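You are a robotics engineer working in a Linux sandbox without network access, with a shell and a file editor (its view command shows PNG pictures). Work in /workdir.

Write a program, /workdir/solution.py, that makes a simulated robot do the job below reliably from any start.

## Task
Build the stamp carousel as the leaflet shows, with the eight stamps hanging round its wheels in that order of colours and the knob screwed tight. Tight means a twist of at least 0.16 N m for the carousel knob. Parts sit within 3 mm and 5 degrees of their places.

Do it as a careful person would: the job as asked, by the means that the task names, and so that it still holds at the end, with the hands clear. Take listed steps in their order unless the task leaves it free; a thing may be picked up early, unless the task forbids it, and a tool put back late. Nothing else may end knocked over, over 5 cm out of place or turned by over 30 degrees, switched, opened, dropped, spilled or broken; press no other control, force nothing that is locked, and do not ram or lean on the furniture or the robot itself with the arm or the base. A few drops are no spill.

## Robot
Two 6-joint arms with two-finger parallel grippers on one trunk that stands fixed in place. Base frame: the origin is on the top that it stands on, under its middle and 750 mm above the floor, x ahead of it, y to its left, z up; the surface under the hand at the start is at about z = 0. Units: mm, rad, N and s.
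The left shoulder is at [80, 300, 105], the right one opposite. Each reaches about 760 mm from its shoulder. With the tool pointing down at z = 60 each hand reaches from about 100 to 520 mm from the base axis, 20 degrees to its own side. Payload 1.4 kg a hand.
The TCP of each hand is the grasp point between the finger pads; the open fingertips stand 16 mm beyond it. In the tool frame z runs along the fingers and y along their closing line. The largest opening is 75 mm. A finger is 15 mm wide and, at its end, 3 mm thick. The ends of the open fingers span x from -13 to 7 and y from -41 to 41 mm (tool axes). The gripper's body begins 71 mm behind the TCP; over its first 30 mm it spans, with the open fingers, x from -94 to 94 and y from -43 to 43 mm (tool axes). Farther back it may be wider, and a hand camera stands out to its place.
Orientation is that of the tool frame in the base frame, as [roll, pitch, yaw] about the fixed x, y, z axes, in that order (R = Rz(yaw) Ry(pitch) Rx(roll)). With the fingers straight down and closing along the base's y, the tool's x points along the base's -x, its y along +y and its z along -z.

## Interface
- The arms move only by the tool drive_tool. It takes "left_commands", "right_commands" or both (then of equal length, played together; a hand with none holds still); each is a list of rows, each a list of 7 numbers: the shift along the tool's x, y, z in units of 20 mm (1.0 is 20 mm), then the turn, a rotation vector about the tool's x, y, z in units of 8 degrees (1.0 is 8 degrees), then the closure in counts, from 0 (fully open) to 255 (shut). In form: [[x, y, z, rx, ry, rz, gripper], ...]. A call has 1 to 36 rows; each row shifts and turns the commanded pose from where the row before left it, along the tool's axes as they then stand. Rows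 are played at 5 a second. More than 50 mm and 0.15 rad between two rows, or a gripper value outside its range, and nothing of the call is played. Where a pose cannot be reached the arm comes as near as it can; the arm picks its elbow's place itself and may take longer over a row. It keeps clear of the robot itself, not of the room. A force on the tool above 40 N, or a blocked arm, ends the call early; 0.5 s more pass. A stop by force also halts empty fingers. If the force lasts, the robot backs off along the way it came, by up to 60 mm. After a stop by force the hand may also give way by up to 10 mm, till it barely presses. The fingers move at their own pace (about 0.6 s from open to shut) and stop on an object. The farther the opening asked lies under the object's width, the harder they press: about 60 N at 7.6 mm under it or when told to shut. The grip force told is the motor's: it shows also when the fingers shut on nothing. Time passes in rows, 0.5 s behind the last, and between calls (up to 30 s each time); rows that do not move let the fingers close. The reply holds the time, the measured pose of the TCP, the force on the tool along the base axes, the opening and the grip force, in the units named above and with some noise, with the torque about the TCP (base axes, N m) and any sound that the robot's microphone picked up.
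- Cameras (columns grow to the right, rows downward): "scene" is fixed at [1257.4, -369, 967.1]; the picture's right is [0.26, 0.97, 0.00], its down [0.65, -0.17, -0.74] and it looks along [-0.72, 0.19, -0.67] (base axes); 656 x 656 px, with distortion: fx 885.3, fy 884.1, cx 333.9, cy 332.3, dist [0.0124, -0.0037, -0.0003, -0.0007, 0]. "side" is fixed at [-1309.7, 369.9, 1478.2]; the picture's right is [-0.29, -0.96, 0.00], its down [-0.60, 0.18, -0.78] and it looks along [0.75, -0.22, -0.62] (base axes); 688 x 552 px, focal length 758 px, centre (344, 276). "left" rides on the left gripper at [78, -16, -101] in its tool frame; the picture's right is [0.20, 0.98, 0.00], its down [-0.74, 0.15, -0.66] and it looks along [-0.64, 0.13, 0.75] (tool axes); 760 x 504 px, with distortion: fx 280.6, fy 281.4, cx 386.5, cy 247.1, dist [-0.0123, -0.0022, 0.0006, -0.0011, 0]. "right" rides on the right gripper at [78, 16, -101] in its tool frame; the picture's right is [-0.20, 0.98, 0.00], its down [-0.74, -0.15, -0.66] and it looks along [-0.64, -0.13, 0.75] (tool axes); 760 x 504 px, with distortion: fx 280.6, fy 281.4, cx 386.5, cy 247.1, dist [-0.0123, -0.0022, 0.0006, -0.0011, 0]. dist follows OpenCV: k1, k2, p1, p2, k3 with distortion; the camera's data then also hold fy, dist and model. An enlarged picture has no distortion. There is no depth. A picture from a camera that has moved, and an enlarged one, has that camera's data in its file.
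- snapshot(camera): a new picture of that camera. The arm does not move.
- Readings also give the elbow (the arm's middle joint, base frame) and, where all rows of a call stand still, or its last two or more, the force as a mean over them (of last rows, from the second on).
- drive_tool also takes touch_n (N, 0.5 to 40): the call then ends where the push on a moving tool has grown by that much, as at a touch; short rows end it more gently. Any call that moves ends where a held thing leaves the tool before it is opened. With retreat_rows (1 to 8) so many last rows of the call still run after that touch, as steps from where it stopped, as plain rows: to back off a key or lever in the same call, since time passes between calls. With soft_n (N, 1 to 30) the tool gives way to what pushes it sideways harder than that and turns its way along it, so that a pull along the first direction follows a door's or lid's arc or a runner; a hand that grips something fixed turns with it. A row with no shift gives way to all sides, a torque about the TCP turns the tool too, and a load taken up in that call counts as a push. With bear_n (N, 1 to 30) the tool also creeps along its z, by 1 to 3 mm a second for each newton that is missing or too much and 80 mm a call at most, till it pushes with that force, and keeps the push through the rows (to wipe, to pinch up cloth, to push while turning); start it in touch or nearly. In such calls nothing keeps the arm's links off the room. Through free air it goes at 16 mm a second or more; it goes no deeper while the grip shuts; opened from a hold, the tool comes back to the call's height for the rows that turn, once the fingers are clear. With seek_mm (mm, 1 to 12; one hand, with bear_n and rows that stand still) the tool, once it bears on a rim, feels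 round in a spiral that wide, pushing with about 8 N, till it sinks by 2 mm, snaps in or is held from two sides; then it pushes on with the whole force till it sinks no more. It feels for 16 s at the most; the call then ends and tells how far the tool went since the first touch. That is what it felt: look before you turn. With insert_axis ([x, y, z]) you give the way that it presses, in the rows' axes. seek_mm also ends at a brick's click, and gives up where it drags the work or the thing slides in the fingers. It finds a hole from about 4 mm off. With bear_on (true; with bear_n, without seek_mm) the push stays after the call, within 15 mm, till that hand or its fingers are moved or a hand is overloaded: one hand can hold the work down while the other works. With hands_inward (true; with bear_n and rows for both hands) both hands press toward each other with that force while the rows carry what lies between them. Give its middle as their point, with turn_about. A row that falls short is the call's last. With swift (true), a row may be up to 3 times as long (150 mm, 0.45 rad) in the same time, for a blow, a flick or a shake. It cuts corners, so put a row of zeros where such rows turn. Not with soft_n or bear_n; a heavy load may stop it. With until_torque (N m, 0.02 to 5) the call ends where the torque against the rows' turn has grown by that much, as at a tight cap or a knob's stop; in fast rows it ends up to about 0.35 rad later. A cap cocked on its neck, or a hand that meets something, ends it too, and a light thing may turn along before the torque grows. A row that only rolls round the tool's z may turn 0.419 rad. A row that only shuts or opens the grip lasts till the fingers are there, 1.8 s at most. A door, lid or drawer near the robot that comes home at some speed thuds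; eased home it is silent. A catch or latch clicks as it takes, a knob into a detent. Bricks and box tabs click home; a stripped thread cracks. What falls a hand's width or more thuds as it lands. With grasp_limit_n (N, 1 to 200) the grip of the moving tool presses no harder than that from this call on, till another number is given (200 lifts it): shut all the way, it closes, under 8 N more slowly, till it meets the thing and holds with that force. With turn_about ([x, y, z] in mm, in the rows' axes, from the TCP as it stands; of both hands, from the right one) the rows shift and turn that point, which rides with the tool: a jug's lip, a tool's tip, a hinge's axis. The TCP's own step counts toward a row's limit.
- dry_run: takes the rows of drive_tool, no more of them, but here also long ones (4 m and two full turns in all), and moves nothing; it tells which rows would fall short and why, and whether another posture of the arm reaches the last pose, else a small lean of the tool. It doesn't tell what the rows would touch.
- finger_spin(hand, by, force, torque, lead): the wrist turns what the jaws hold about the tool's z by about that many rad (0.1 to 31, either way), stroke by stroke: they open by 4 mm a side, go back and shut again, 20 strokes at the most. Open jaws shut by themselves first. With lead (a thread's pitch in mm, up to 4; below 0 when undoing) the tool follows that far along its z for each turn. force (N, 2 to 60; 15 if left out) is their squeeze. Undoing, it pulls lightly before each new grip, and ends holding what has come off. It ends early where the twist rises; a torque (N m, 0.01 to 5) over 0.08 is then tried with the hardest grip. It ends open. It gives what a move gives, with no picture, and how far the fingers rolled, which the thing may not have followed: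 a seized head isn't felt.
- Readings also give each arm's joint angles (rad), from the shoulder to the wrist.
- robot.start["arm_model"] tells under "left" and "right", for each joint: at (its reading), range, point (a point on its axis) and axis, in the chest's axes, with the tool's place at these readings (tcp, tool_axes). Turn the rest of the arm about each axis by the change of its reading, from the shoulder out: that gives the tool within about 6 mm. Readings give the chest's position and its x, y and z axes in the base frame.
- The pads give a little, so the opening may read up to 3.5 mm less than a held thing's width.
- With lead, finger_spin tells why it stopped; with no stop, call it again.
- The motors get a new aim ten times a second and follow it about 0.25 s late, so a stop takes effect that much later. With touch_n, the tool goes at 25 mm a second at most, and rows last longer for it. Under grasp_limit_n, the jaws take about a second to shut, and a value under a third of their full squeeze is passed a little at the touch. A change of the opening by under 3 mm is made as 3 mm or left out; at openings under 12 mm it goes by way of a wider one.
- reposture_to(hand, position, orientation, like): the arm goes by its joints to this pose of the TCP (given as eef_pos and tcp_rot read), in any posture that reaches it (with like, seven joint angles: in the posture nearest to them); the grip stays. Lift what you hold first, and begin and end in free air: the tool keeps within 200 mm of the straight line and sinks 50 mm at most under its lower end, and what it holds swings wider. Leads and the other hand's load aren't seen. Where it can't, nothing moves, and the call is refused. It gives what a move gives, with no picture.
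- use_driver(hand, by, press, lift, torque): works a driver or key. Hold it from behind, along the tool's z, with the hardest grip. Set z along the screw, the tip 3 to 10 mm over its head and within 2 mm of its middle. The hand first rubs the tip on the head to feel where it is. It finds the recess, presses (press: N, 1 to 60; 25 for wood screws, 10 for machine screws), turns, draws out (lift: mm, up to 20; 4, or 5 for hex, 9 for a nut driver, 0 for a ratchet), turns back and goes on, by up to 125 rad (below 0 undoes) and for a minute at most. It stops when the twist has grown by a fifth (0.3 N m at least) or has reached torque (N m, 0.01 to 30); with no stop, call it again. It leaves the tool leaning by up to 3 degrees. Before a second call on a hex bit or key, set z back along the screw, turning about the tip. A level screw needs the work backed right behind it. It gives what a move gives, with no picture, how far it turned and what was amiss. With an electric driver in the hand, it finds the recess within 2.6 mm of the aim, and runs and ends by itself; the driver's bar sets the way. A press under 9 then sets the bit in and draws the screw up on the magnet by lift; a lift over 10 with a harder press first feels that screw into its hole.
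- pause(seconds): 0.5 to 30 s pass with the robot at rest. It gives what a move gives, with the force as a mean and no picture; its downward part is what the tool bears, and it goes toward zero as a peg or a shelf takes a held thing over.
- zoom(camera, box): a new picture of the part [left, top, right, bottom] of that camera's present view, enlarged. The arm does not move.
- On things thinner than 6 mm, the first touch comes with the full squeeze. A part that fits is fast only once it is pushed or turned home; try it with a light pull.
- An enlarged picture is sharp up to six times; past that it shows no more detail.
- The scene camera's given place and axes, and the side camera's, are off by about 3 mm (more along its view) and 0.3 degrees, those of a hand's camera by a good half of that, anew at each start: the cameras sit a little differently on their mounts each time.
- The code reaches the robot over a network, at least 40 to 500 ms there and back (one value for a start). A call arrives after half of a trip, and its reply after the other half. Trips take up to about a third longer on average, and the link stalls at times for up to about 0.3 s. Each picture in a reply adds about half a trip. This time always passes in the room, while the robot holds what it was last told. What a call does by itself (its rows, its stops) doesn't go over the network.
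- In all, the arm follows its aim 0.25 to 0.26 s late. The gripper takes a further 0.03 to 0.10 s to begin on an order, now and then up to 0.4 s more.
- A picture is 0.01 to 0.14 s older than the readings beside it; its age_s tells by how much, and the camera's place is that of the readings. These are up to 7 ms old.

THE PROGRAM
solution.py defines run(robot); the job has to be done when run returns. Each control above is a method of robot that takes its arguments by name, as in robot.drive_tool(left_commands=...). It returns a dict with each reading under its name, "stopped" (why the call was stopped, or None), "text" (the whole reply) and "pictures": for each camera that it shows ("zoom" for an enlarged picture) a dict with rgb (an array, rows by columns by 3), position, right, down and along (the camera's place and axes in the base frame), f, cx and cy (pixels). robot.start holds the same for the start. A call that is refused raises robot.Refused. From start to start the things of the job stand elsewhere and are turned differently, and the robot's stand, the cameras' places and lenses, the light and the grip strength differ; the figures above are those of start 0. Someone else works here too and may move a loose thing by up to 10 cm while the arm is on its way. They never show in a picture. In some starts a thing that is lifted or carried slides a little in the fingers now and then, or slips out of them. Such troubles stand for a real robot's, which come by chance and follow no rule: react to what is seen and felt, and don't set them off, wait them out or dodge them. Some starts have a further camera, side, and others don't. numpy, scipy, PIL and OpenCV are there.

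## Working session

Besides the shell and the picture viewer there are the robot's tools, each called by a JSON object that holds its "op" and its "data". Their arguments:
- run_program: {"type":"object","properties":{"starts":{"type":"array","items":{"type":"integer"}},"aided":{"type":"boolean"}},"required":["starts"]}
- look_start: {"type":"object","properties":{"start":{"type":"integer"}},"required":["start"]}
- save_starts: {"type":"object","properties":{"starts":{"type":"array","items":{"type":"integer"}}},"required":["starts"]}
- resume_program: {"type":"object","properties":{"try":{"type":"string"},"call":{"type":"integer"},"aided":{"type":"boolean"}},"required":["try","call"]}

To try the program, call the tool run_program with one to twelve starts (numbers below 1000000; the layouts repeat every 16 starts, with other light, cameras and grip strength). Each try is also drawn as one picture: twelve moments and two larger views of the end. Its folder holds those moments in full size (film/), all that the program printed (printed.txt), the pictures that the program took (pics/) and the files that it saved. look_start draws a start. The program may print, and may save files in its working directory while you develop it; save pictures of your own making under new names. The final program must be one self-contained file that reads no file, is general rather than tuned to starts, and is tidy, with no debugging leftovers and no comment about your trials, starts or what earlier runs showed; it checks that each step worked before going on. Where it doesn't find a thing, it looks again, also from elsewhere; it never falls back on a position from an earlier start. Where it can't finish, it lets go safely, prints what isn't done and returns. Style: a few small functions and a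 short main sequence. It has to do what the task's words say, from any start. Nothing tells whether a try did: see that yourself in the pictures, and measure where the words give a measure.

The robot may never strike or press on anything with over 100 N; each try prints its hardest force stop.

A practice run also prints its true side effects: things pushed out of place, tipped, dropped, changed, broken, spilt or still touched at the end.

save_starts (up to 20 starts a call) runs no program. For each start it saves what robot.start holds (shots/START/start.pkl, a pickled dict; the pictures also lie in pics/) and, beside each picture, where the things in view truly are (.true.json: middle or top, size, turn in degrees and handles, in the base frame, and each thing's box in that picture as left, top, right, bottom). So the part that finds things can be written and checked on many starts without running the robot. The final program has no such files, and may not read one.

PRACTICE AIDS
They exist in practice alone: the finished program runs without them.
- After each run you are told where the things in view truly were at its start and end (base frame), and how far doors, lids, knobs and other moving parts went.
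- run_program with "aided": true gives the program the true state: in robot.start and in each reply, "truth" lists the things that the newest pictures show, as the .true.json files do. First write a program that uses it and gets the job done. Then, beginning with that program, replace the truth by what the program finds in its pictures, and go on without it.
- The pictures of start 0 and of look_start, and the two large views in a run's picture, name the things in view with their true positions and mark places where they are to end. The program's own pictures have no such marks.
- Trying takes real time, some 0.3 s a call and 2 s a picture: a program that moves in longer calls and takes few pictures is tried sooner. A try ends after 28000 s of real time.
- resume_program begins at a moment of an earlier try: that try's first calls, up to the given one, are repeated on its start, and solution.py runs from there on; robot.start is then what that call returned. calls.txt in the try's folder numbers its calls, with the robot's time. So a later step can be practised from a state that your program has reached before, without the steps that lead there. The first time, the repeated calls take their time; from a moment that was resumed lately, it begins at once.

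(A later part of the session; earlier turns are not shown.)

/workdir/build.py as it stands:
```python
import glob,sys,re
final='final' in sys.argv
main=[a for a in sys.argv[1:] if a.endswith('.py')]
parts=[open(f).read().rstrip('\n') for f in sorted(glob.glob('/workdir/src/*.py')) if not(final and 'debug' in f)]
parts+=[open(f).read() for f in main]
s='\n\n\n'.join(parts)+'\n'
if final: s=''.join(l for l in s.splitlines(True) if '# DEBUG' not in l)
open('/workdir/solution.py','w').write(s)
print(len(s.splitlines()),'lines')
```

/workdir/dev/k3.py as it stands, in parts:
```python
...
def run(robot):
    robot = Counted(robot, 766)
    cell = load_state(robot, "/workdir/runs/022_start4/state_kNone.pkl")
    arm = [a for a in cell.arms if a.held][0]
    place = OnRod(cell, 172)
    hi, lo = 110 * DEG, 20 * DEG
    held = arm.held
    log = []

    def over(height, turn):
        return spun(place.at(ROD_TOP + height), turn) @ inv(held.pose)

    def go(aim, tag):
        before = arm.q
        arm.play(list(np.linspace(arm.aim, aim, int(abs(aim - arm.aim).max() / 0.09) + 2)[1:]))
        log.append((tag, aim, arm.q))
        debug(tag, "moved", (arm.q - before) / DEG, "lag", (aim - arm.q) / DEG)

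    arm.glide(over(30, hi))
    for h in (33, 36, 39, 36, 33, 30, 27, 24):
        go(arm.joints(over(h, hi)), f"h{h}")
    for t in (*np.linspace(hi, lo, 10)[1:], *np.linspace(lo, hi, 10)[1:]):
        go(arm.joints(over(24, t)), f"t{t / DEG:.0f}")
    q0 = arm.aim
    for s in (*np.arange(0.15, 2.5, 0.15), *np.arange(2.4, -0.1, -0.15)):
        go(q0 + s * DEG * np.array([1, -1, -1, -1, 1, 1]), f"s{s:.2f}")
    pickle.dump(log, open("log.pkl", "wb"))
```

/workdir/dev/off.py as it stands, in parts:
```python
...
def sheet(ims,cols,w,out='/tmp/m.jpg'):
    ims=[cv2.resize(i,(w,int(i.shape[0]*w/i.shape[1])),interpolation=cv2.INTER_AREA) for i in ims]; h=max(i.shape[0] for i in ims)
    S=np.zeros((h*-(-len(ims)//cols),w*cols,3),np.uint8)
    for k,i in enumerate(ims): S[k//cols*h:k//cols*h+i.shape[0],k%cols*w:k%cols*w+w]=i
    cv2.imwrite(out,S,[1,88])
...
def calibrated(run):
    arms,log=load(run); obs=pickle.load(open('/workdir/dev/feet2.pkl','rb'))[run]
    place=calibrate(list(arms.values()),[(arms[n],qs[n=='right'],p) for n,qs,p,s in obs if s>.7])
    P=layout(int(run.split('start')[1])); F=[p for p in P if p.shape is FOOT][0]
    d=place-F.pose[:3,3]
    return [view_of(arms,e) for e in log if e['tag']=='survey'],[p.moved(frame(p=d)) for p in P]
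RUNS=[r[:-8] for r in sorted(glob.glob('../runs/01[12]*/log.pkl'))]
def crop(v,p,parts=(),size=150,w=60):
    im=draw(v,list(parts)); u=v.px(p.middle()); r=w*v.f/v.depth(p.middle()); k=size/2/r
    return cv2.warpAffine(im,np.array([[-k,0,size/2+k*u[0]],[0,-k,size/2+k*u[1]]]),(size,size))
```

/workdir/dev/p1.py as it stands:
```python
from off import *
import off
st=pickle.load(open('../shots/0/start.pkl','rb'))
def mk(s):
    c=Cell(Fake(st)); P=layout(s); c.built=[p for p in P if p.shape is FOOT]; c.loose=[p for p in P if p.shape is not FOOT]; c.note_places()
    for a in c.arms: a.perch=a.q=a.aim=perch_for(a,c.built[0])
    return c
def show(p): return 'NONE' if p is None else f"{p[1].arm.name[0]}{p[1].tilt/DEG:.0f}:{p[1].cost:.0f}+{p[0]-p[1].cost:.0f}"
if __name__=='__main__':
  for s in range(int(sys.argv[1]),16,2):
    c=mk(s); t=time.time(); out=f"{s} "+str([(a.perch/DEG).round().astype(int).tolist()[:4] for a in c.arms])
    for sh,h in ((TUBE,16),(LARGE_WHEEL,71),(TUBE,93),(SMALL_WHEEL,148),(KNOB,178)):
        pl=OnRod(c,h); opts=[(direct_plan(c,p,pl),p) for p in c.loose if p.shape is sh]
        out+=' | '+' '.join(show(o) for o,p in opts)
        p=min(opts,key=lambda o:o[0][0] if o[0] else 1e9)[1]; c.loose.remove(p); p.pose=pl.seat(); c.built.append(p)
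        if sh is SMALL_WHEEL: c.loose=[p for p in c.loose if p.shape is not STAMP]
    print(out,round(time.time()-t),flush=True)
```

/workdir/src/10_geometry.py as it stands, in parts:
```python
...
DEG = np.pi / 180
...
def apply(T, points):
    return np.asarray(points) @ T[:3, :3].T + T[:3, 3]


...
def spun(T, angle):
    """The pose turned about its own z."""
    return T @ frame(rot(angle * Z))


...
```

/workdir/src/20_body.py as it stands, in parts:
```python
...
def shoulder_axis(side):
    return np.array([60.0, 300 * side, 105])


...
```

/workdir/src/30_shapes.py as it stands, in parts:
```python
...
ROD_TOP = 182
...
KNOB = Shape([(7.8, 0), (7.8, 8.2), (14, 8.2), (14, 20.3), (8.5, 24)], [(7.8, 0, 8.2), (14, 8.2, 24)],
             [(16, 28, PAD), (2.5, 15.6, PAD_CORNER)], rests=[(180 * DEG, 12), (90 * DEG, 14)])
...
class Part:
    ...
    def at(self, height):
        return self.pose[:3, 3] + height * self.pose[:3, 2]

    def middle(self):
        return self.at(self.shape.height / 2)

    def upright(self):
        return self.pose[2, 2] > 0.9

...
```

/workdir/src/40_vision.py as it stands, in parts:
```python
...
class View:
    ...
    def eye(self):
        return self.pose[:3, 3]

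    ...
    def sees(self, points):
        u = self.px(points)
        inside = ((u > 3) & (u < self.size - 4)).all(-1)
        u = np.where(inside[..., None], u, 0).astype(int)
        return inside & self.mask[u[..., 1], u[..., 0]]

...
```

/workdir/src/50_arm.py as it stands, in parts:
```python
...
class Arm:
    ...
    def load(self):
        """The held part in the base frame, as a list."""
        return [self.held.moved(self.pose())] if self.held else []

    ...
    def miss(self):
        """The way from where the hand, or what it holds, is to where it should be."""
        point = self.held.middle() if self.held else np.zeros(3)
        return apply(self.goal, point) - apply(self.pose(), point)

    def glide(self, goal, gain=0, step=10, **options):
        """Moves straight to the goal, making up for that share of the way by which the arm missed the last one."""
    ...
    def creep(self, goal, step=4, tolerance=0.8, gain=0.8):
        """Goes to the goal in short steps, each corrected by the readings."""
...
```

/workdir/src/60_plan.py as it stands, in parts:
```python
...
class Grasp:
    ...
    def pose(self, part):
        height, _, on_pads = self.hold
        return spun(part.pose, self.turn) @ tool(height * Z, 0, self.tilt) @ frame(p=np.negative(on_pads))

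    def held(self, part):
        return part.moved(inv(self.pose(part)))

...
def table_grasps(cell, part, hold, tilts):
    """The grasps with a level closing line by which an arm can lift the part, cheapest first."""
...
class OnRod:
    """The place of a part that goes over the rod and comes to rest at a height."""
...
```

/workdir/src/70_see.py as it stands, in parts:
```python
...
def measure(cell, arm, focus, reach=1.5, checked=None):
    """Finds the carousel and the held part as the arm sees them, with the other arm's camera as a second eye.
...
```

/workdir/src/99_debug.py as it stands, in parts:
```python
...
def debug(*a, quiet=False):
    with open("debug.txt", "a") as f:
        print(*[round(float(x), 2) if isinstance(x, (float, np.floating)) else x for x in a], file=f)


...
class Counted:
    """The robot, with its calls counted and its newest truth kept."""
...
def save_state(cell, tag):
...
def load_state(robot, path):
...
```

{"op": "resume_program", "data": {"try": "022_start4", "call": 766, "aided": true}}

```text
start 4: the program crashed; ended at 911 s after 0 calls; force stops 0; side effects: sc knob is still touched; picture: runs/024_start4/film.png
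truly, at the start (base frame, mm): carousel foot middle [271.0, 133.0, 91.0], turned -177.0 degrees; spacer tube middle [254.0, 459.0, 28.0], turned 148.0 degrees; large stamp wheel middle [421.0, 320.0, 19.0], turned 7.0 degrees; urgent stamp middle [284.0, -68.0, 43.0], turned -93.0 degrees; shipped stamp middle [186.0, 279.0, 43.0], turned 16.0 degrees; checked stamp middle [215.0, -129.0, 43.0], turned -93.0 degrees; draft stamp middle [265.0, 256.0, 43.0], turned 72.0 degrees; void stamp middle [315.0, 291.0, 43.0], turned 85.0 degrees; spacer tube middle [246.0, -196.0, 36.0], turned -93.0 degrees; small stamp wheel middle [415.0, -69.0, 19.0], turned -6.0 degrees; filed stamp middle [219.0, 331.0, 43.0], turned -101.0 degrees; received stamp middle [219.0, -64.0, 43.0], turned -93.0 degrees; export stamp middle [430.0, -213.0, 43.0], turned -25.0 degrees; carousel knob middle [373.0, -274.0, 12.0], turned 74.0 degrees; left stamp board middle [315.0, 325.0, 12.0], turned -90.0 degrees; ballpoint pen middle [271.0, -320.0, 4.0], turned -172.0 degrees
truly, at the end (base frame, mm): carousel foot middle [271.0, 133.0, 91.0], turned -177.0 degrees; spacer tube middle [271.0, 134.0, 123.0], turned 85.0 degrees; large stamp wheel middle [271.0, 134.0, 84.0], turned -12.0 degrees; urgent stamp middle [250.0, 182.0, 65.0], turned -100.0 degrees; shipped stamp middle [219.0, 128.0, 65.0], turned -7.0 degrees; checked stamp middle [260.0, 82.0, 65.0], turned -46.0 degrees; draft stamp middle [316.0, 107.0, 65.0], turned 62.0 degrees; void stamp middle [309.0, 169.0, 65.0], turned -4.0 degrees; small stamp wheel middle [270.0, 134.0, 161.0], turned 2.0 degrees; filed stamp middle [302.0, 154.0, 142.0], turned -152.0 degrees; received stamp middle [237.0, 152.0, 142.0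], turned -71.0 degrees; export stamp middle [272.0, 94.0, 142.0], turned 36.0 degrees; carousel knob middle [270.0, 134.0, 194.0], turned -177.0 degrees; left stamp board middle [315.0, 325.0, 12.0], turned -90.0 degrees; right stamp board middle [325.0, -135.0, 12.0], turned -93.0 degrees; stamp carousel leaflet middle [610.0, 90.0, 133.0], turned -90.0 degrees
Traceback (most recent call last):
  File "solution.py", line 1656, in run
    arm.glide(over(30, hi))
    ~~~~~~~~~^^^^^^^^^^^^^^
  File "solution.py", line 815, in glide
    raise Trouble("a straight move is out of reach")
<run_path>.Trouble: a straight move is out of reach
```

```bash
cd /workdir && cat runs/024_start4/debug.txt | cut -c1-200
```

```text
cat: runs/024_start4/debug.txt: No such file or directory
```

```bash
cd /workdir && sed -i 's/arm.glide(over(30, hi))/go(arm.joints(over(14, hi)), "up")/; s/for h in (33, 36, 39, 36, 33, 30, 27, 24)/for h in (16, 18, 20, 22, 20, 18, 16, 14)/; s/over(24, t)/over(14, t)/' dev/k3.py && python3 build.py dev/k3.py
```

```text
1665 lines
```

{"op": "resume_program", "data": {"try": "022_start4", "call": 766, "aided": true}}

```text
start 4: the program ran to its end; ended at 967 s after 60 calls; force stops 0; side effects: sc knob is still touched; picture: runs/025_start4/film.png
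truly, at the start (base frame, mm): carousel foot middle [271.0, 133.0, 91.0], turned -177.0 degrees; spacer tube middle [254.0, 459.0, 28.0], turned 148.0 degrees; large stamp wheel middle [421.0, 320.0, 19.0], turned 7.0 degrees; urgent stamp middle [284.0, -68.0, 43.0], turned -93.0 degrees; shipped stamp middle [186.0, 279.0, 43.0], turned 16.0 degrees; checked stamp middle [215.0, -129.0, 43.0], turned -93.0 degrees; draft stamp middle [265.0, 256.0, 43.0], turned 72.0 degrees; void stamp middle [315.0, 291.0, 43.0], turned 85.0 degrees; spacer tube middle [246.0, -196.0, 36.0], turned -93.0 degrees; small stamp wheel middle [415.0, -69.0, 19.0], turned -6.0 degrees; filed stamp middle [219.0, 331.0, 43.0], turned -101.0 degrees; received stamp middle [219.0, -64.0, 43.0], turned -93.0 degrees; export stamp middle [430.0, -213.0, 43.0], turned -25.0 degrees; carousel knob middle [373.0, -274.0, 12.0], turned 74.0 degrees; left stamp board middle [315.0, 325.0, 12.0], turned -90.0 degrees; ballpoint pen middle [271.0, -320.0, 4.0], turned -172.0 degrees
truly, at the end (base frame, mm): carousel foot middle [271.0, 133.0, 91.0], turned -177.0 degrees; spacer tube middle [271.0, 134.0, 123.0], turned 85.0 degrees; large stamp wheel middle [271.0, 134.0, 84.0], turned -12.0 degrees; urgent stamp middle [250.0, 182.0, 65.0], turned -100.0 degrees; shipped stamp middle [219.0, 128.0, 65.0], turned -7.0 degrees; checked stamp middle [260.0, 82.0, 65.0], turned -46.0 degrees; draft stamp middle [316.0, 107.0, 65.0], turned 62.0 degrees; void stamp middle [309.0, 169.0, 65.0], turned -4.0 degrees; small stamp wheel middle [270.0, 134.0, 161.0], turned 2.0 degrees; filed stamp middle [302.0, 154.0, 142.0], turned -152.0 degrees; received stamp middle [237.0, 152.0, 142.0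], turned -71.0 degrees; export stamp middle [272.0, 94.0, 142.0], turned 36.0 degrees; carousel knob middle [270.0, 132.0, 213.0], turned -177.0 degrees; left stamp board middle [315.0, 325.0, 12.0], turned -90.0 degrees; right stamp board middle [325.0, -135.0, 12.0], turned -93.0 degrees; stamp carousel leaflet middle [610.0, 90.0, 133.0], turned -90.0 degrees
```

```bash
cd /workdir && cat runs/025_start4/debug.txt | cut -c1-200
```

```text
up moved [-0.14  2.56 -8.75  6.28 -0.05 -0.15] lag [ 0.21  1.02 -1.16  0.54  0.52 -0.34]
h16 moved [ 0.05  0.89 -2.04  1.13  0.02  0.05] lag [ 0.16  0.66 -0.56  0.32  0.5  -0.39]
h18 moved [ 0.05  0.2  -0.84  0.57  0.05 -0.01] lag [ 0.11  1.04 -1.26  0.71  0.44 -0.38]
h20 moved [-0.11  0.53 -1.44  1.   -0.15 -0.08] lag [ 0.21  1.16 -1.5   0.73  0.59 -0.29]
h22 moved [ 0.01  1.07 -2.71  1.52  0.09  0.06] lag [ 0.21  0.82 -0.63  0.32  0.5  -0.36]
h20 moved [ 0.05  0.    0.54 -0.28 -0.05 -0.01] lag [ 0.16  0.09  0.67 -0.51  0.55 -0.34]
h18 moved [-0.01 -0.07  1.2  -0.51  0.04  0.05] lag [ 0.16 -0.49  1.14 -1.03  0.51 -0.4 ]
h16 moved [-0.1  -0.29  2.12 -1.1  -0.04 -0.06] lag [ 0.26 -0.78  0.57 -0.88  0.55 -0.34]
h14 moved [ 0.1  -0.57  1.82 -1.17  0.09  0.04] lag [ 0.16 -0.75  0.19 -0.63  0.46 -0.37]
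t100 moved [  0.96  -6.77  12.32 -10.8    5.55  10.37] lag [ 0.41 -0.81  0.01 -0.48  0.52  0.35]
t90 moved [ 1.36 -3.68  5.85 -5.94  6.53 10.01] lag [ 0.53 -1.33  1.31 -1.45  0.51  0.59]
t80 moved [ 1.68 -2.81  4.86 -4.91  7.05 10.13] lag [ 0.55 -1.1   0.74 -0.87  0.65  0.05]
t70 moved [ 1.94 -1.52  2.53 -2.5   7.7   8.7 ] lag [ 0.44 -0.87  0.33 -0.54  0.54  0.54]
t60 moved [ 1.71 -0.02  0.21 -0.11  7.48  9.15] lag [ 0.62 -0.95  0.29 -0.62  0.81  0.42]
t50 moved [ 1.95 -0.13 -1.17  0.99  7.91  8.86] lag [ 0.52  0.26 -0.29  0.17  0.54  0.69]
t40 moved [ 1.84  2.01 -3.72  3.72  7.22  9.91] lag [ 0.41  0.59 -0.44  0.35  0.6   0.27]
t30 moved [ 1.54  3.54 -6.25  6.38  6.87  9.92] lag [ 0.39  0.91 -0.73  0.35  0.4   0.45]
t20 moved [  1.22   6.   -10.4    9.12   5.49  10.46] lag [ 0.43  1.09 -1.2   0.98  0.71  0.89]
t30 moved [-0.66 -4.37  9.24 -8.16 -4.69 -9.64] lag [-0.17 -0.72  0.43 -0.61 -0.4  -0.37]
t40 moved [-1.59 -3.9   6.77 -6.47 -6.87 -9.97] lag [-0.1  -0.69  0.21 -0.51 -0.2  -0.5 ]
t50 moved [-1.77 -2.39  4.11 -4.09 -7.26 -9.75] lag [-0.05 -0.64 -0.03 -0.31 -0.23 -0.24]
t60 moved [-1.68 -1.2   1.97 -1.86 -7.4  -8.88] lag [-0.22 -0.51 -0.25 -0.24 -0.46 -0.49]
t70 moved [-2.02  0.13 -0.02  0.   -7.91 -9.15] lag [-0.09 -0.54 -0.4  -0.06 -0.3  -0.37]
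t80 moved [-1.85  0.18 -2.12  1.91 -7.57 -9.09] lag [-0.08  0.57 -0.39  0.2  -0.32 -0.47]
t90 moved [-1.87  2.54 -4.21  4.2  -7.37 -9.53] lag [ 0.09  0.62 -0.47  0.34 -0.14 -0.54]
t100 moved [ -1.35   4.12  -7.15   7.07  -6.16 -10.49] lag [-0.03  0.68 -0.47  0.18 -0.5  -0.3 ]
t110 moved [ -1.15   6.24 -10.73   9.6   -5.79 -10.96] lag [-0.09  1.28 -1.88  1.23 -0.31 -0.43]
s0.15 moved [-0.03  0.72 -1.84  1.03 -0.    0.11] lag [ 0.09  0.42 -0.19  0.05 -0.16 -0.39]
s0.30 moved [ 0.23 -0.03  0.03 -0.21  0.01 -0.18] lag [ 0.    0.3  -0.37  0.12 -0.02 -0.06]
s0.45 moved [-0.07  0.11 -0.67  0.52 -0.13 -0.11] lag [ 0.22  0.04  0.15 -0.55  0.26  0.2 ]
s0.60 moved [ 0.03 -0.09  0.18 -0.23  0.12  0.14] lag [ 0.34 -0.03 -0.17 -0.47  0.29  0.21]
s0.75 moved [ 0.08  0.05 -0.39 -0.19  0.02 -0.04] lag [ 0.41 -0.22  0.06 -0.42  0.41  0.4 ]
s0.90 moved [ 0.02  0.27 -1.72  0.8  -0.05 -0.02] lag [ 0.53 -0.64  1.63 -1.38  0.61  0.57]
s1.05 moved [ 0.32 -0.46  1.79 -1.55  0.38  0.69] lag [ 0.37 -0.34 -0.31  0.03  0.39  0.03]
s1.20 moved [ 0.03  0.01 -0.37  0.26  0.08 -0.02] lag [ 0.49 -0.5  -0.09 -0.38  0.46  0.2 ]
s1.35 moved [ 0.09  0.18 -1.35  0.43  0.02 -0.04] lag [ 0.55 -0.83  1.11 -0.97  0.59  0.39]
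s1.50 moved [ 0.08 -0.22  0.58 -0.62  0.05  0.03] lag [ 0.61 -0.77  0.39 -0.5   0.69  0.5 ]
s1.65 moved [ 0.1   0.16 -1.65  0.71  0.04 -0.09] lag [ 0.66 -1.08  1.89 -1.35  0.81  0.74]
s1.80 moved [ 0.19 -0.37  1.53 -1.16  0.22  0.47] lag [ 0.62 -0.86  0.2  -0.34  0.74  0.42]
s1.95 moved [ 0.16  0.18 -0.55  0.28  0.09  0.13] lag [ 0.6  -1.19  0.61 -0.77  0.8   0.44]
s2.10 moved [ 0.22 -0.07 -1.19  0.47  0.22  0.  ] lag [ 0.53 -1.26  1.65 -1.39  0.73  0.59]
s2.25 moved [ 0.21 -0.14  0.28 -0.34  0.3   0.45] lag [ 0.48 -1.27  1.22 -1.2   0.58  0.29]
s2.40 moved [ 0.16  0.   -0.82 -0.03  0.19 -0.01] lag [ 0.47 -1.43  1.89 -1.32  0.54  0.44]
s2.40 moved [-0.02 -0.05  0.14 -0.07 -0.09 -0.01] lag [ 0.48 -1.37  1.75 -1.24  0.63  0.45]
s2.25 moved [-0.03 -0.08  0.79 -0.01  0.01 -0.04] lag [ 0.37 -1.15  1.12 -1.08  0.47  0.34]
s2.10 moved [-0.02 -0.31  0.1   0.25  0.15  0.12] lag [ 0.24 -0.69  1.16 -1.18  0.17  0.07]
s1.95 moved [-0.01 -0.06  1.57 -0.72 -0.07 -0.02] lag [ 0.1  -0.48 -0.25 -0.31  0.09 -0.06]
s1.80 moved [-0.18  0.02  0.12  0.04  0.01 -0.02] lag [ 0.13 -0.35 -0.23 -0.2  -0.07 -0.19]
s1.65 moved [-0.05  0.02  1.26 -0.51 -0.07 -0.15] lag [ 0.03 -0.22 -1.34  0.46 -0.15 -0.19]
s1.50 moved [-0.24  0.11 -0.95  0.82 -0.35 -0.37] lag [ 0.12 -0.18 -0.23 -0.21  0.04  0.03]
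s1.35 moved [-0.06 -0.1   0.24 -0.16 -0.07 -0.03] lag [ 0.03  0.07 -0.32  0.1  -0.04 -0.09]
s1.20 moved [0.01 0.04 0.24 0.08 0.03 0.02] lag [-0.13  0.18 -0.42  0.17 -0.22 -0.26]
s1.05 moved [-0.19  0.4  -0.45  0.8  -0.15 -0.33] lag [-0.09 -0.07  0.18 -0.48 -0.22 -0.08]
s0.90 moved [-0.09 -0.16  0.44 -0.21 -0.05  0.06] lag [-0.14  0.23 -0.11 -0.13 -0.31 -0.29]
s0.75 moved [-0.32  0.16  0.71  0.02 -0.18 -0.32] lag [ 0.03  0.22 -0.66  0.   -0.28 -0.12]
s0.60 moved [-0.14 -0.06 -0.11  0.11 -0.1   0.06] lag [ 0.01  0.43 -0.4   0.05 -0.33 -0.33]
s0.45 moved [ 0.01  0.06 -0.02 -0.03 -0.01 -0.08] lag [-0.15  0.53 -0.24  0.23 -0.47 -0.4 ]
s0.30 moved [-0.22  0.19 -0.16  0.42 -0.37 -0.31] lag [-0.08  0.49  0.08 -0.04 -0.25 -0.25]
s0.15 moved [-0.16 -0.13  0.75 -0.1   0.06 -0.01] lag [-0.07  0.77 -0.53  0.21 -0.46 -0.39]
s0.00 moved [-0.27  0.22 -0.32  0.35 -0.53 -0.33] lag [ 0.04  0.7  -0.06  0.01 -0.08 -0.21]
```

```bash
cd /workdir/dev && cat > p11.py <<'E'
from p1 import *
for s in range(16):
    c=mk(s); k=[p for p in c.loose if p.shape is KNOB][0]; c.loose=[k]; f=c.built[0]
    out=f"{s} foot {f.at(0)[:2].round()} knob {k.middle().round()} up {k.pose[2,2]:.0f}"
    gs=table_grasps(c,k,KNOB.holds[0],np.arange(15,61,5)*DEG) if k.upright() else []
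    for a in c.arms:
        g=[x for x in gs if x.arm is a]
        out+=f" | {a.name} r={norm((f.at(0)-shoulder_axis(a.side))[:2]):.0f} rk={norm((k.at(0)-shoulder_axis(a.side))[:2]):.0f} "+(f"tilts {min(x.tilt for x in g)/DEG:.0f}..{max(x.tilt for x in g)/DEG:.0f} c{g[0].cost:.0f}" if g else "-")
    print(out,flush=True)
E
timeout 500 python3 p11.py
```

```text
0 foot [353. -38.] knob [ 620. -268.   20.] up 1 | left r=447 rk=798 - | right r=393 rk=561 tilts 30..45 c6
1 foot [324. -73.] knob [ 665. -227.   20.] up 1 | left r=457 rk=802 - | right r=348 rk=609 tilts 40..45 c8
2 foot [371. -48.] knob [ 704. -240.   12.] up 1 | left r=467 rk=840 - | right r=400 rk=647 tilts 45..45 c25
3 foot [339. -49.] knob [ 595. -280.   20.] up 1 | left r=447 rk=789 - | right r=375 rk=535 tilts 25..45 c6
4 foot [271. 133.] knob [ 373. -274.   12.] up 1 | left r=269 rk=654 tilts 45..45 c28 | right r=482 rk=314 tilts 15..45 c8
5 foot [376. -35.] knob [ 572. -275.   20.] up 1 | left r=461 rk=770 - | right r=412 rk=513 tilts 25..45 c6
6 foot [351. -51.] knob [ 666. -312.   12.] up -1 | left r=456 rk=861 - | right r=383 rk=606 -
7 foot [313.  -4.] knob [ 329. -316.   20.] up 1 | left r=396 rk=672 - | right r=389 rk=269 tilts 15..45 c6
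8 foot [365. -43.] knob [ 696. -257.   12.] up 1 | left r=459 rk=845 - | right r=399 rk=637 tilts 45..45 c24
9 foot [324. 116.] knob [ 342. -239.   20.] up 1 | left r=322 rk=608 tilts 40..45 c8 | right r=493 rk=289 tilts 15..45 c6
10 foot [378. 160.] knob [ 466. -122.   20.] up 1 | left r=347 rk=586 tilts 35..45 c7 | right r=559 rk=443 tilts 15..45 c6
11 foot [358. 186.] knob [ 453. -154.   20.] up 1 | left r=319 rk=600 tilts 40..45 c7 | right r=570 rk=419 tilts 15..45 c6
12 foot [335.   8.] knob [ 386. -380.   12.] up 1 | left r=401 rk=754 - | right r=413 rk=336 tilts 15..45 c8
13 foot [307. -75.] knob [ 686. -271.   12.] up 1 | left r=449 rk=847 - | right r=334 rk=627 tilts 40..45 c12
14 foot [352. -30.] knob [ 589. -265.   20.] up 1 | left r=441 rk=774 - | right r=398 rk=530 tilts 25..45 c6
15 foot [336. -58.] knob [ 587. -259.   20.] up 1 | left r=452 rk=768 - | right r=367 rk=529 tilts 25..45 c6
```

```bash
cd /workdir && cat > dev/k4.py <<'E'
def knob_truth(robot):
    return " ".join(f"{t['name'].split()[1]}{t['foot_top_z']}{t['centre'][:2]}t{t.get('tilt')}y{t['yaw']:.0f}" for t in robot.last["truth"] if t["name"] in ("carousel foot", "carousel knob"))


def run(robot):
    robot = Counted(robot, 766)
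    cell = load_state(robot, "/workdir/runs/022_start4/state_kNone.pkl")
    arm = [a for a in cell.arms if a.held][0]
    place = OnRod(cell, 172)

    def over(height, turn):
        return spun(place.at(ROD_TOP + height), turn * DEG) @ inv(arm.held.pose)

    def look(tag):
        measure(cell, arm, place.at(ROD_TOP)[:3, 3], 1.5)
        way = apply(inv(place.at(ROD_TOP)), arm.load()[0].at(0))
        debug("LOOK", tag, way, (inv(place.at(0)) @ arm.load()[0].pose)[:2, 2] / DEG, arm.reply.get("right_ft_force"), knob_truth(robot))
        return way

    arm.glide(over(6, 110))
    arm.glide(over(6, 90))
    arm.creep(over(5, 90), tolerance=1)
    look("up")
    arm.creep(over(3, 90), tolerance=0.5)
    look("up")
    h = 3
    for i in range(14):
        h = max(h - 1, -3)
        for _ in range(6):
            arm.glide(over(h, 90), np.array([0.8, 0.8, 0.3 if h > -3 else 0.1]))
            if norm(arm.miss()[:2]) < 0.3: break
        debug("   miss", _, arm.miss())
        way = look(h)
        save_state(cell, f"d{i}")
        if i > 6 and norm(way[:2]) < 0.4: break
E
python3 build.py dev/k4.py
```

```text
1668 lines
```

{"op": "resume_program", "data": {"try": "022_start4", "call": 766, "aided": true}}

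```text
start 4: the program ran to its end; ended at 997 s after 102 calls; force stops 0; side effects: sc knob is still touched; picture: runs/026_start4/film.png
truly, at the start (base frame, mm): carousel foot middle [271.0, 133.0, 91.0], turned -177.0 degrees; spacer tube middle [254.0, 459.0, 28.0], turned 148.0 degrees; large stamp wheel middle [421.0, 320.0, 19.0], turned 7.0 degrees; urgent stamp middle [284.0, -68.0, 43.0], turned -93.0 degrees; shipped stamp middle [186.0, 279.0, 43.0], turned 16.0 degrees; checked stamp middle [215.0, -129.0, 43.0], turned -93.0 degrees; draft stamp middle [265.0, 256.0, 43.0], turned 72.0 degrees; void stamp middle [315.0, 291.0, 43.0], turned 85.0 degrees; spacer tube middle [246.0, -196.0, 36.0], turned -93.0 degrees; small stamp wheel middle [415.0, -69.0, 19.0], turned -6.0 degrees; filed stamp middle [219.0, 331.0, 43.0], turned -101.0 degrees; received stamp middle [219.0, -64.0, 43.0], turned -93.0 degrees; export stamp middle [430.0, -213.0, 43.0], turned -25.0 degrees; carousel knob middle [373.0, -274.0, 12.0], turned 74.0 degrees; left stamp board middle [315.0, 325.0, 12.0], turned -90.0 degrees; ballpoint pen middle [271.0, -320.0, 4.0], turned -172.0 degrees
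truly, at the end (base frame, mm): carousel foot middle [271.0, 133.0, 91.0], turned -177.0 degrees; spacer tube middle [271.0, 134.0, 123.0], turned 85.0 degrees; large stamp wheel middle [271.0, 134.0, 84.0], turned -12.0 degrees; urgent stamp middle [250.0, 182.0, 65.0], turned -100.0 degrees; shipped stamp middle [219.0, 128.0, 65.0], turned -7.0 degrees; checked stamp middle [260.0, 82.0, 65.0], turned -46.0 degrees; draft stamp middle [316.0, 107.0, 65.0], turned 62.0 degrees; void stamp middle [310.0, 169.0, 65.0], turned -4.0 degrees; small stamp wheel middle [270.0, 134.0, 161.0], turned 2.0 degrees; filed stamp middle [302.0, 154.0, 142.0], turned -153.0 degrees; received stamp middle [237.0, 151.0, 142.0], turned -71.0 degrees; export stamp middle [272.0, 94.0, 142.0], turned 36.0 degrees; carousel knob middle [270.0, 133.0, 193.0], turned 163.0 degrees; left stamp board middle [315.0, 325.0, 12.0], turned -90.0 degrees; right stamp board middle [325.0, -135.0, 12.0], turned -93.0 degrees; stamp carousel leaflet middle [610.0, 90.0, 133.0], turned -90.0 degrees
```

```bash
cd /workdir && grep "LOOK\|miss\|state\|crept" runs/026_start4/debug.txt | cut -c1-200
```

```text
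  crept 1 6 [ 0.33  0.21 -0.46]
LOOK up [ 0.42 -1.2   4.76] [0.86 1.04] [1.5, 0.5, 0.4] foot[0.0, 182.0][271.0, 133.0]t0y-177 knob[187.0, 211.0][271.0, 133.0]t1y164
  crept 1 6 [ 1.05 -0.96 -2.11]
LOOK up [-1.22 -0.02  4.66] [0.58 0.94] [2.0, 2.4, 0.4] foot[0.0, 182.0][271.0, 133.0]t0y-177 knob[187.0, 210.0][269.0, 134.0]t0y163
   miss 4 [-0.08  0.25 -0.4 ]
LOOK 2 [-1.52  0.17  2.83] [0.61 0.78] [0.1, 0.9, -0.1] foot[0.0, 182.0][271.0, 133.0]t0y-177 knob[185.0, 209.0][269.0, 134.0]t0y163
=== state d0 call 791 time 0 931.5 real 45
   miss 2 [-0.21 -0.15 -1.32]
LOOK 1 [-1.2   0.77  2.08] [0.65 1.3 ] [0.7, 1.1, 0.5] foot[0.0, 182.0][271.0, 133.0]t0y-177 knob[184.0, 208.0][269.0, 135.0]t0y163
=== state d1 call 796 time 0 935.8 real 52
   miss 5 [0.43 0.34 0.44]
LOOK 0 [-1.59 -0.16 -0.43] [0.39 0.46] [0.5, 0.3, 1.1] foot[0.0, 182.0][271.0, 133.0]t0y-177 knob[182.0, 205.0][269.0, 134.0]t0y163
=== state d2 call 804 time 0 942.6 real 70
   miss 3 [ 0.12  0.12 -3.76]
LOOK -1 [-1.17  0.21  3.13] [0.32 0.11] [0.1, 0.9, -0.2] foot[0.0, 182.0][271.0, 133.0]t0y-177 knob[185.0, 209.0][269.0, 134.0]t1y163
=== state d3 call 810 time 0 947.8 real 85
   miss 0 [-0.03  0.05 -4.78]
LOOK -2 [-1.07  0.18  3.21] [0.36 0.03] [0.0, -0.5, -0.8] foot[0.0, 182.0][271.0, 133.0]t0y-177 knob[185.0, 209.0][269.0, 134.0]t1y163
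=== state d4 call 813 time 0 950.3 real 90
   miss 5 [-0.08  0.52 -2.27]
LOOK -3 [-0.76 -0.13 -0.63] [0.15 0.36] [-0.5, -0.3, -0.5] foot[0.0, 182.0][271.0, 133.0]t0y-177 knob[182.0, 205.0][270.0, 134.0]t0y163
=== state d5 call 821 time 0 956.9 real 103
   miss 1 [ 0.03  0.28 -2.51]
LOOK -3 [-0.64 -0.09 -0.59] [0.05 0.21] [0.1, -0.8, -0.4] foot[0.0, 182.0][271.0, 133.0]t0y-177 knob[182.0, 205.0][270.0, 134.0]t0y163
=== state d6 call 825 time 0 960.1 real 113
   miss 5 [ 0.13 -0.68 -2.8 ]
LOOK -3 [-0.46  1.23 -0.38] [ 0.03 -0.4 ] [0.3, 1.1, 1.5] foot[0.0, 182.0][271.0, 133.0]t0y-177 knob[182.0, 206.0][270.0, 135.0]t1y163
=== state d7 call 833 time 0 966.8 real 132
   miss 5 [-0.5  -0.54 -2.27]
LOOK -3 [-0.49  1.27 -0.37] [-0.37 -1.29] [0.8, 0.7, 2.6] foot[0.0, 182.0][271.0, 133.0]t0y-177 knob[181.0, 206.0][270.0, 135.0]t2y163
=== state d8 call 841 time 0 973.6 real 150
   miss 1 [-0.21 -0.12 -2.58]
LOOK -3 [-0.59  1.25 -0.34] [-0.45 -1.42] [-0.1, 2.5, 3.5] foot[0.0, 182.0][271.0, 133.0]t0y-177 knob[181.0, 206.0][270.0, 135.0]t2y163
=== state d9 call 845 time 0 976.9 real 162
   miss 5 [-0.58 -0.07 -2.43]
LOOK -3 [-0.63  1.06 -0.35] [-0.66 -1.87] [0.9, 1.9, 2.4] foot[0.0, 182.0][271.0, 133.0]t0y-177 knob[181.0, 206.0][270.0, 134.0]t2y163
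=== state d10 call 853 time 0 983.6 real 182
   miss 0 [-0.1  -0.17 -2.57]
LOOK -3 [-0.61  0.87 -0.31] [-0.87 -1.82] [0.4, 1.6, 2.2] foot[0.0, 182.0][271.0, 133.0]t0y-177 knob[181.0, 206.0][270.0, 134.0]t3y163
=== state d11 call 856 time 0 986.0 real 191
   miss 1 [-0.09  0.2  -2.29]
LOOK -3 [-0.6   0.69 -0.39] [-0.91 -1.82] [0.2, 0.9, 1.5] foot[0.0, 182.0][271.0, 133.0]t0y-177 knob[181.0, 206.0][270.0, 134.0]t3y163
=== state d12 call 860 time 0 989.4 real 203
   miss 5 [ 0.44  0.59 -1.75]
LOOK -3 [-0.61 -0.15 -0.92] [-0.78 -1.81] [0.4, 0.3, 0.7] foot[0.0, 182.0][271.0, 133.0]t0y-177 knob[181.0, 206.0][270.0, 133.0]t2y163
=== state d13 call 868 time 0 996.1 real 224
```

```bash
cd /workdir/dev && ls -d ../runs/01[12]* && cat > t13.py <<'E'
from off import *
ims=[]
for r in RUNS:
    if int(r.split('start')[1])%16!=6: continue
    views,P=calibrated(r); k=[p for p in P if p.shape is KNOB][0]
    for v in views:
        if v.sees(k.middle()): ims.append(crop(v,k,(),300,25)); print(norm(k.middle()-v.eye()))
sheet(ims,4,300)
E
timeout 200 python3 t13.py; cd ..; python3 - <<'E'
import cv2,glob
fs=sorted(glob.glob('/workdir/runs/023_start4/pics/*right*.png')+glob.glob('/workdir/runs/023_start4/pics/*zoom*.png'))
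print(len(fs),fs[:4])
E
```

```text
../runs/011_start0
../runs/012_start1065
../runs/012_start1178
../runs/012_start1291
../runs/012_start1404
../runs/012_start161
../runs/012_start1630
../runs/012_start1743
../runs/012_start274
../runs/012_start500
../runs/012_start726
../runs/012_start839
../runs/012_start952
608.9686029959664
564.3956646793653
519.7023128914898
556.3608453444823
22 ['/workdir/runs/023_start4/pics/816_zoom.png', '/workdir/runs/023_start4/pics/817_zoom.png', '/workdir/runs/023_start4/pics/828_zoom.png', '/workdir/runs/023_start4/pics/829_zoom.png']
```

View /tmp/m.jpg

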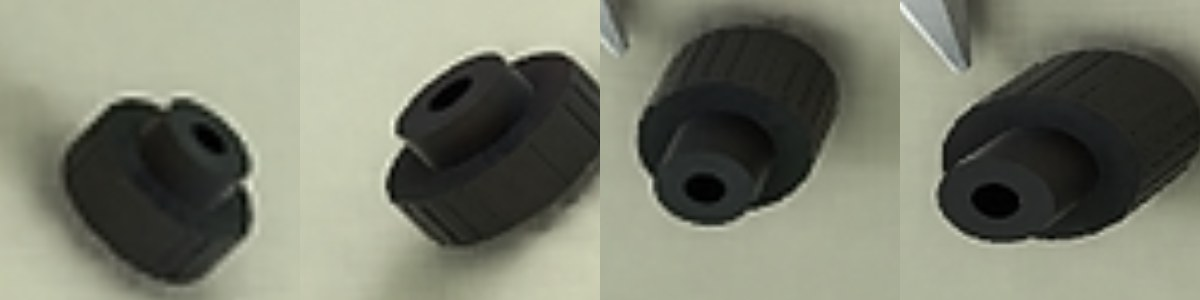

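```bash
cd /workdir && cat > dev/k5.py <<'E'
def knob_truth(robot):
    return " ".join(f"{t['name'].split()[1]}{t['foot_top_z']}{t['centre'][:2]}t{t.get('tilt')}y{t['yaw']:.0f}" for t in robot.last["truth"] if t["name"] in ("carousel foot", "carousel knob"))


def run(robot):
    robot = Counted(robot, 825)
    cell = load_state(robot, "/workdir/runs/026_start4/state_d6.pkl")
    arm = [a for a in cell.arms if a.held][0]
    place = OnRod(cell, 172)

    def over(height, turn):
        return spun(place.at(ROD_TOP + height), turn * DEG) @ inv(arm.held.pose)

    def look(tag):
        measure(cell, arm, place.at(ROD_TOP)[:3, 3], 1.5)
        way = apply(inv(place.at(ROD_TOP)), arm.load()[0].at(0))
        debug("LOOK", tag, way, (inv(place.at(0)) @ arm.load()[0].pose)[:2, 2] / DEG, arm.reply.get("right_ft_force"), arm.reply.get("right_ft_torque"), knob_truth(robot))
        return way

    for t in range(87, 29, -3):
        arm.glide(over(-4, t), np.array([0.8, 0.8, 0.1]))
        for _ in range(2):
            if norm(arm.miss()[:2]) < 0.6: break
            arm.glide(over(-4, t), np.array([0.8, 0.8, 0.1]))
        debug("   miss", arm.miss())
        look(t)
        save_state(cell, f"t{t}")
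E
python3 build.py dev/k5.py
```

```text
1660 lines
```

{"op": "resume_program", "data": {"try": "026_start4", "call": 825, "aided": true}}

```text
start 4: the program ran to its end; ended at 1037 s after 93 calls; force stops 0; side effects: sc knob is still touched; picture: runs/027_start4/film.png
truly, at the start (base frame, mm): carousel foot middle [271.0, 133.0, 91.0], turned -177.0 degrees; spacer tube middle [254.0, 459.0, 28.0], turned 148.0 degrees; large stamp wheel middle [421.0, 320.0, 19.0], turned 7.0 degrees; urgent stamp middle [284.0, -68.0, 43.0], turned -93.0 degrees; shipped stamp middle [186.0, 279.0, 43.0], turned 16.0 degrees; checked stamp middle [215.0, -129.0, 43.0], turned -93.0 degrees; draft stamp middle [265.0, 256.0, 43.0], turned 72.0 degrees; void stamp middle [315.0, 291.0, 43.0], turned 85.0 degrees; spacer tube middle [246.0, -196.0, 36.0], turned -93.0 degrees; small stamp wheel middle [415.0, -69.0, 19.0], turned -6.0 degrees; filed stamp middle [219.0, 331.0, 43.0], turned -101.0 degrees; received stamp middle [219.0, -64.0, 43.0], turned -93.0 degrees; export stamp middle [430.0, -213.0, 43.0], turned -25.0 degrees; carousel knob middle [373.0, -274.0, 12.0], turned 74.0 degrees; left stamp board middle [315.0, 325.0, 12.0], turned -90.0 degrees; ballpoint pen middle [271.0, -320.0, 4.0], turned -172.0 degrees
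truly, at the end (base frame, mm): carousel foot middle [270.0, 134.0, 91.0], turned -177.0 degrees; spacer tube middle [269.0, 135.0, 123.0], turned 84.0 degrees; large stamp wheel middle [270.0, 134.0, 85.0], turned -13.0 degrees; urgent stamp middle [249.0, 183.0, 65.0], turned -101.0 degrees; shipped stamp middle [218.0, 129.0, 66.0], turned -7.0 degrees; checked stamp middle [258.0, 83.0, 66.0], turned -47.0 degrees; draft stamp middle [314.0, 107.0, 66.0], turned 61.0 degrees; void stamp middle [309.0, 168.0, 66.0], turned -5.0 degrees; small stamp wheel middle [269.0, 135.0, 161.0], turned 2.0 degrees; filed stamp middle [301.0, 154.0, 143.0], turned -156.0 degrees; received stamp middle [235.0, 153.0, 143.0], turned -71.0 degrees; export stamp middle [270.0, 95.0, 143.0], turned 35.0 degrees; carousel knob middle [269.0, 135.0, 191.0], turned 101.0 degrees; left stamp board middle [315.0, 325.0, 12.0], turned -90.0 degrees; right stamp board middle [325.0, -135.0, 12.0], turned -93.0 degrees; stamp carousel leaflet middle [610.0, 90.0, 133.0], turned -90.0 degrees
```

```bash
cd /workdir && grep "LOOK\|miss\|SOUND" runs/027_start4/debug.txt | paste - - | cut -c1-230; tail -1 runs/027_start4/debug.txt
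```

```text
   miss [-2.93 -1.37 -3.84]	LOOK 87 [ 3.27  1.73 -0.38] [-0.23 -0.87] [0.6, 0.8, 1.5] [-0.03, 0.03, 0.04] foot[0.0, 182.0][271.0, 133.0]t0y-177 knob[182.0, 206.0][274.0, 135.0]t1y160
   miss [-0.2  -0.22 -3.59]	LOOK 84 [-0.22  0.71 -0.59] [-1.06 -1.33] [3.1, 0.9, 1.6] [0.0, -0.02, 0.02] foot[0.0, 182.0][271.0, 133.0]t0y-177 knob[181.0, 206.0][270.0, 134.0]t2y157
   miss [-0.31  0.19 -3.09]	LOOK 81 [-0.22  0.59 -0.77] [-1.23 -1.32] [2.0, -0.6, 1.3] [0.0, -0.03, 0.01] foot[0.0, 182.0][271.0, 133.0]t0y-177 knob[181.0, 206.0][270.0, 134.0]t3y154
   miss [-0.08  0.42 -2.72]	LOOK 78 [-0.2   0.3  -0.95] [-1.18 -1.19] [1.0, 0.8, 1.5] [0.0, -0.03, 0.01] foot[0.0, 182.0][271.0, 133.0]t0y-177 knob[181.0, 206.0][270.0, 134.0]t2y151
   miss [-0.2   0.25 -2.64]	LOOK 75 [-0.11  0.23 -1.07] [-1.21 -1.2 ] [0.8, 0.6, 1.5] [0.01, -0.02, 0.03] foot[0.0, 182.0][271.0, 133.0]t0y-177 knob[180.0, 205.0][270.0, 134.0]t2y148
   miss [-0.74  0.42 -0.52]	LOOK 72 [ 0.51 -0.42 -3.31] [-0.08  0.49] [1.9, -0.2, 0.5] [0.09, 0.09, 0.08] foot[0.0, 182.0][271.0, 133.0]t0y-177 knob[179.0, 202.0][271.0, 133.0]t0y144
   miss [-0.94  0.49 -0.64]	LOOK 69 [ 0.48 -0.36 -3.31] [-0.19  0.46] [2.7, 0.4, 1.2] [0.05, 0.19, 0.04] foot[0.0, 182.0][271.0, 133.0]t0y-177 knob[179.0, 202.0][271.0, 133.0]t0y140
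   miss [-0.77  0.27 -0.54]	LOOK 66 [ 0.56 -0.45 -3.33] [-0.21  0.45] [2.1, 0.2, 1.2] [0.09, 0.16, 0.05] foot[0.0, 182.0][271.0, 133.0]t0y-177 knob[179.0, 202.0][271.0, 133.0]t0y136
   miss [-0.74  0.64 -0.48]	LOOK 63 [ 0.42 -0.4  -3.36] [0.09 0.54] [3.6, 0.2, 1.1] [0.11, 0.17, 0.02] foot[0.0, 182.0][271.0, 133.0]t0y-177 knob[179.0, 202.0][271.0, 134.0]t0y132
   miss [-0.95  0.53 -0.36]	LOOK 60 [ 0.4  -0.31 -3.4 ] [0.04 0.27] [3.8, -0.7, 0.2] [0.14, 0.24, 0.07] foot[0.0, 182.0][271.0, 133.0]t0y-177 knob[179.0, 202.0][271.0, 133.0]t0y128
   miss [-1.16  0.47 -0.24]	LOOK 57 [ 0.39 -0.28 -3.44] [0.05 0.06] [4.6, -0.2, 0.4] [0.13, 0.26, 0.02] foot[0.0, 182.0][271.0, 133.0]t0y-177 knob[179.0, 202.0][271.0, 133.0]t0y124
   miss [-0.88  0.64 -0.25]	LOOK 54 [ 0.42 -0.35 -3.47] [0.29 0.12] [3.6, -0.4, 0.7] [0.21, 0.26, 0.02] foot[0.0, 182.0][271.0, 133.0]t0y-177 knob[179.0, 202.0][271.0, 133.0]t0y120
   miss [-0.67  0.3  -0.32]	LOOK 51 [ 0.42 -0.36 -3.5 ] [0.39 0.26] [3.4, -0.9, 1.4] [0.25, 0.3, 0.03] foot[0.0, 182.0][271.0, 133.0]t0y-177 knob[179.0, 202.0][270.0, 133.0]t0y117
   miss [-0.88  0.7  -0.18]	LOOK 48 [ 0.59 -0.3  -3.49] [-0.21 -0.24] [2.2, -1.0, 0.0] [0.25, 0.27, 0.01] foot[0.0, 182.0][270.0, 133.0]t0y-177 knob[179.0, 202.0][270.0, 134.0]t0y114
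   miss [-0.73  0.77 -0.28]	LOOK 45 [ 0.74 -0.32 -3.51] [-0.38 -0.32] [2.9, -1.7, -0.5] [0.18, 0.22, 0.02] foot[0.0, 182.0][270.0, 133.0]t0y-177 knob[179.0, 202.0][270.0, 133.0]t0y110
   miss [-0.39  0.28 -0.33]	LOOK 42 [ 0.81 -0.31 -3.48] [-0.51  0.05] [1.8, -2.8, -0.5] [0.26, 0.23, -0.02] foot[0.0, 183.0][270.0, 134.0]t0y-177 knob[179.0, 203.0][269.0, 134.0]t1y107
   miss [-0.99  1.19 -0.21]	LOOK 39 [ 0.75 -0.31 -3.34] [-0.71  0.17] [2.1, -3.6, -0.8] [0.27, 0.2, 0.05] foot[0.0, 182.0][270.0, 133.0]t0y-177 knob[179.0, 203.0][270.0, 134.0]t0y104
   miss [-0.61  0.14 -0.28]	LOOK 36 [ 0.59 -0.26 -3.38] [-0.63  0.18] [2.4, -3.8, -1.1] [0.23, 0.15, -0.01] foot[0.0, 183.0][270.0, 134.0]t0y-177 knob[179.0, 203.0][269.0, 134.0]t1y101
   miss [-0.88  0.08 -0.37]	LOOK 33 [ 0.57 -0.25 -3.36] [-0.55  0.15] [1.6, -4.1, -0.5] [0.21, 0.13, -0.02] foot[0.0, 183.0][270.0, 134.0]t0y-177 knob[179.0, 203.0][269.0, 135.0]t1y101
   miss [-0.38  0.4  -0.47]	LOOK 30 [ 0.56 -0.24 -3.33] [-0.58 -0.1 ] [2.0, -4.7, -1.2] [0.22, 0.12, -0.03] foot[0.0, 183.0][270.0, 134.0]t1y-177 knob[179.0, 203.0][269.0, 135.0]t1y101
=== state t30 call 918 time 0 1036.5 real 343
```

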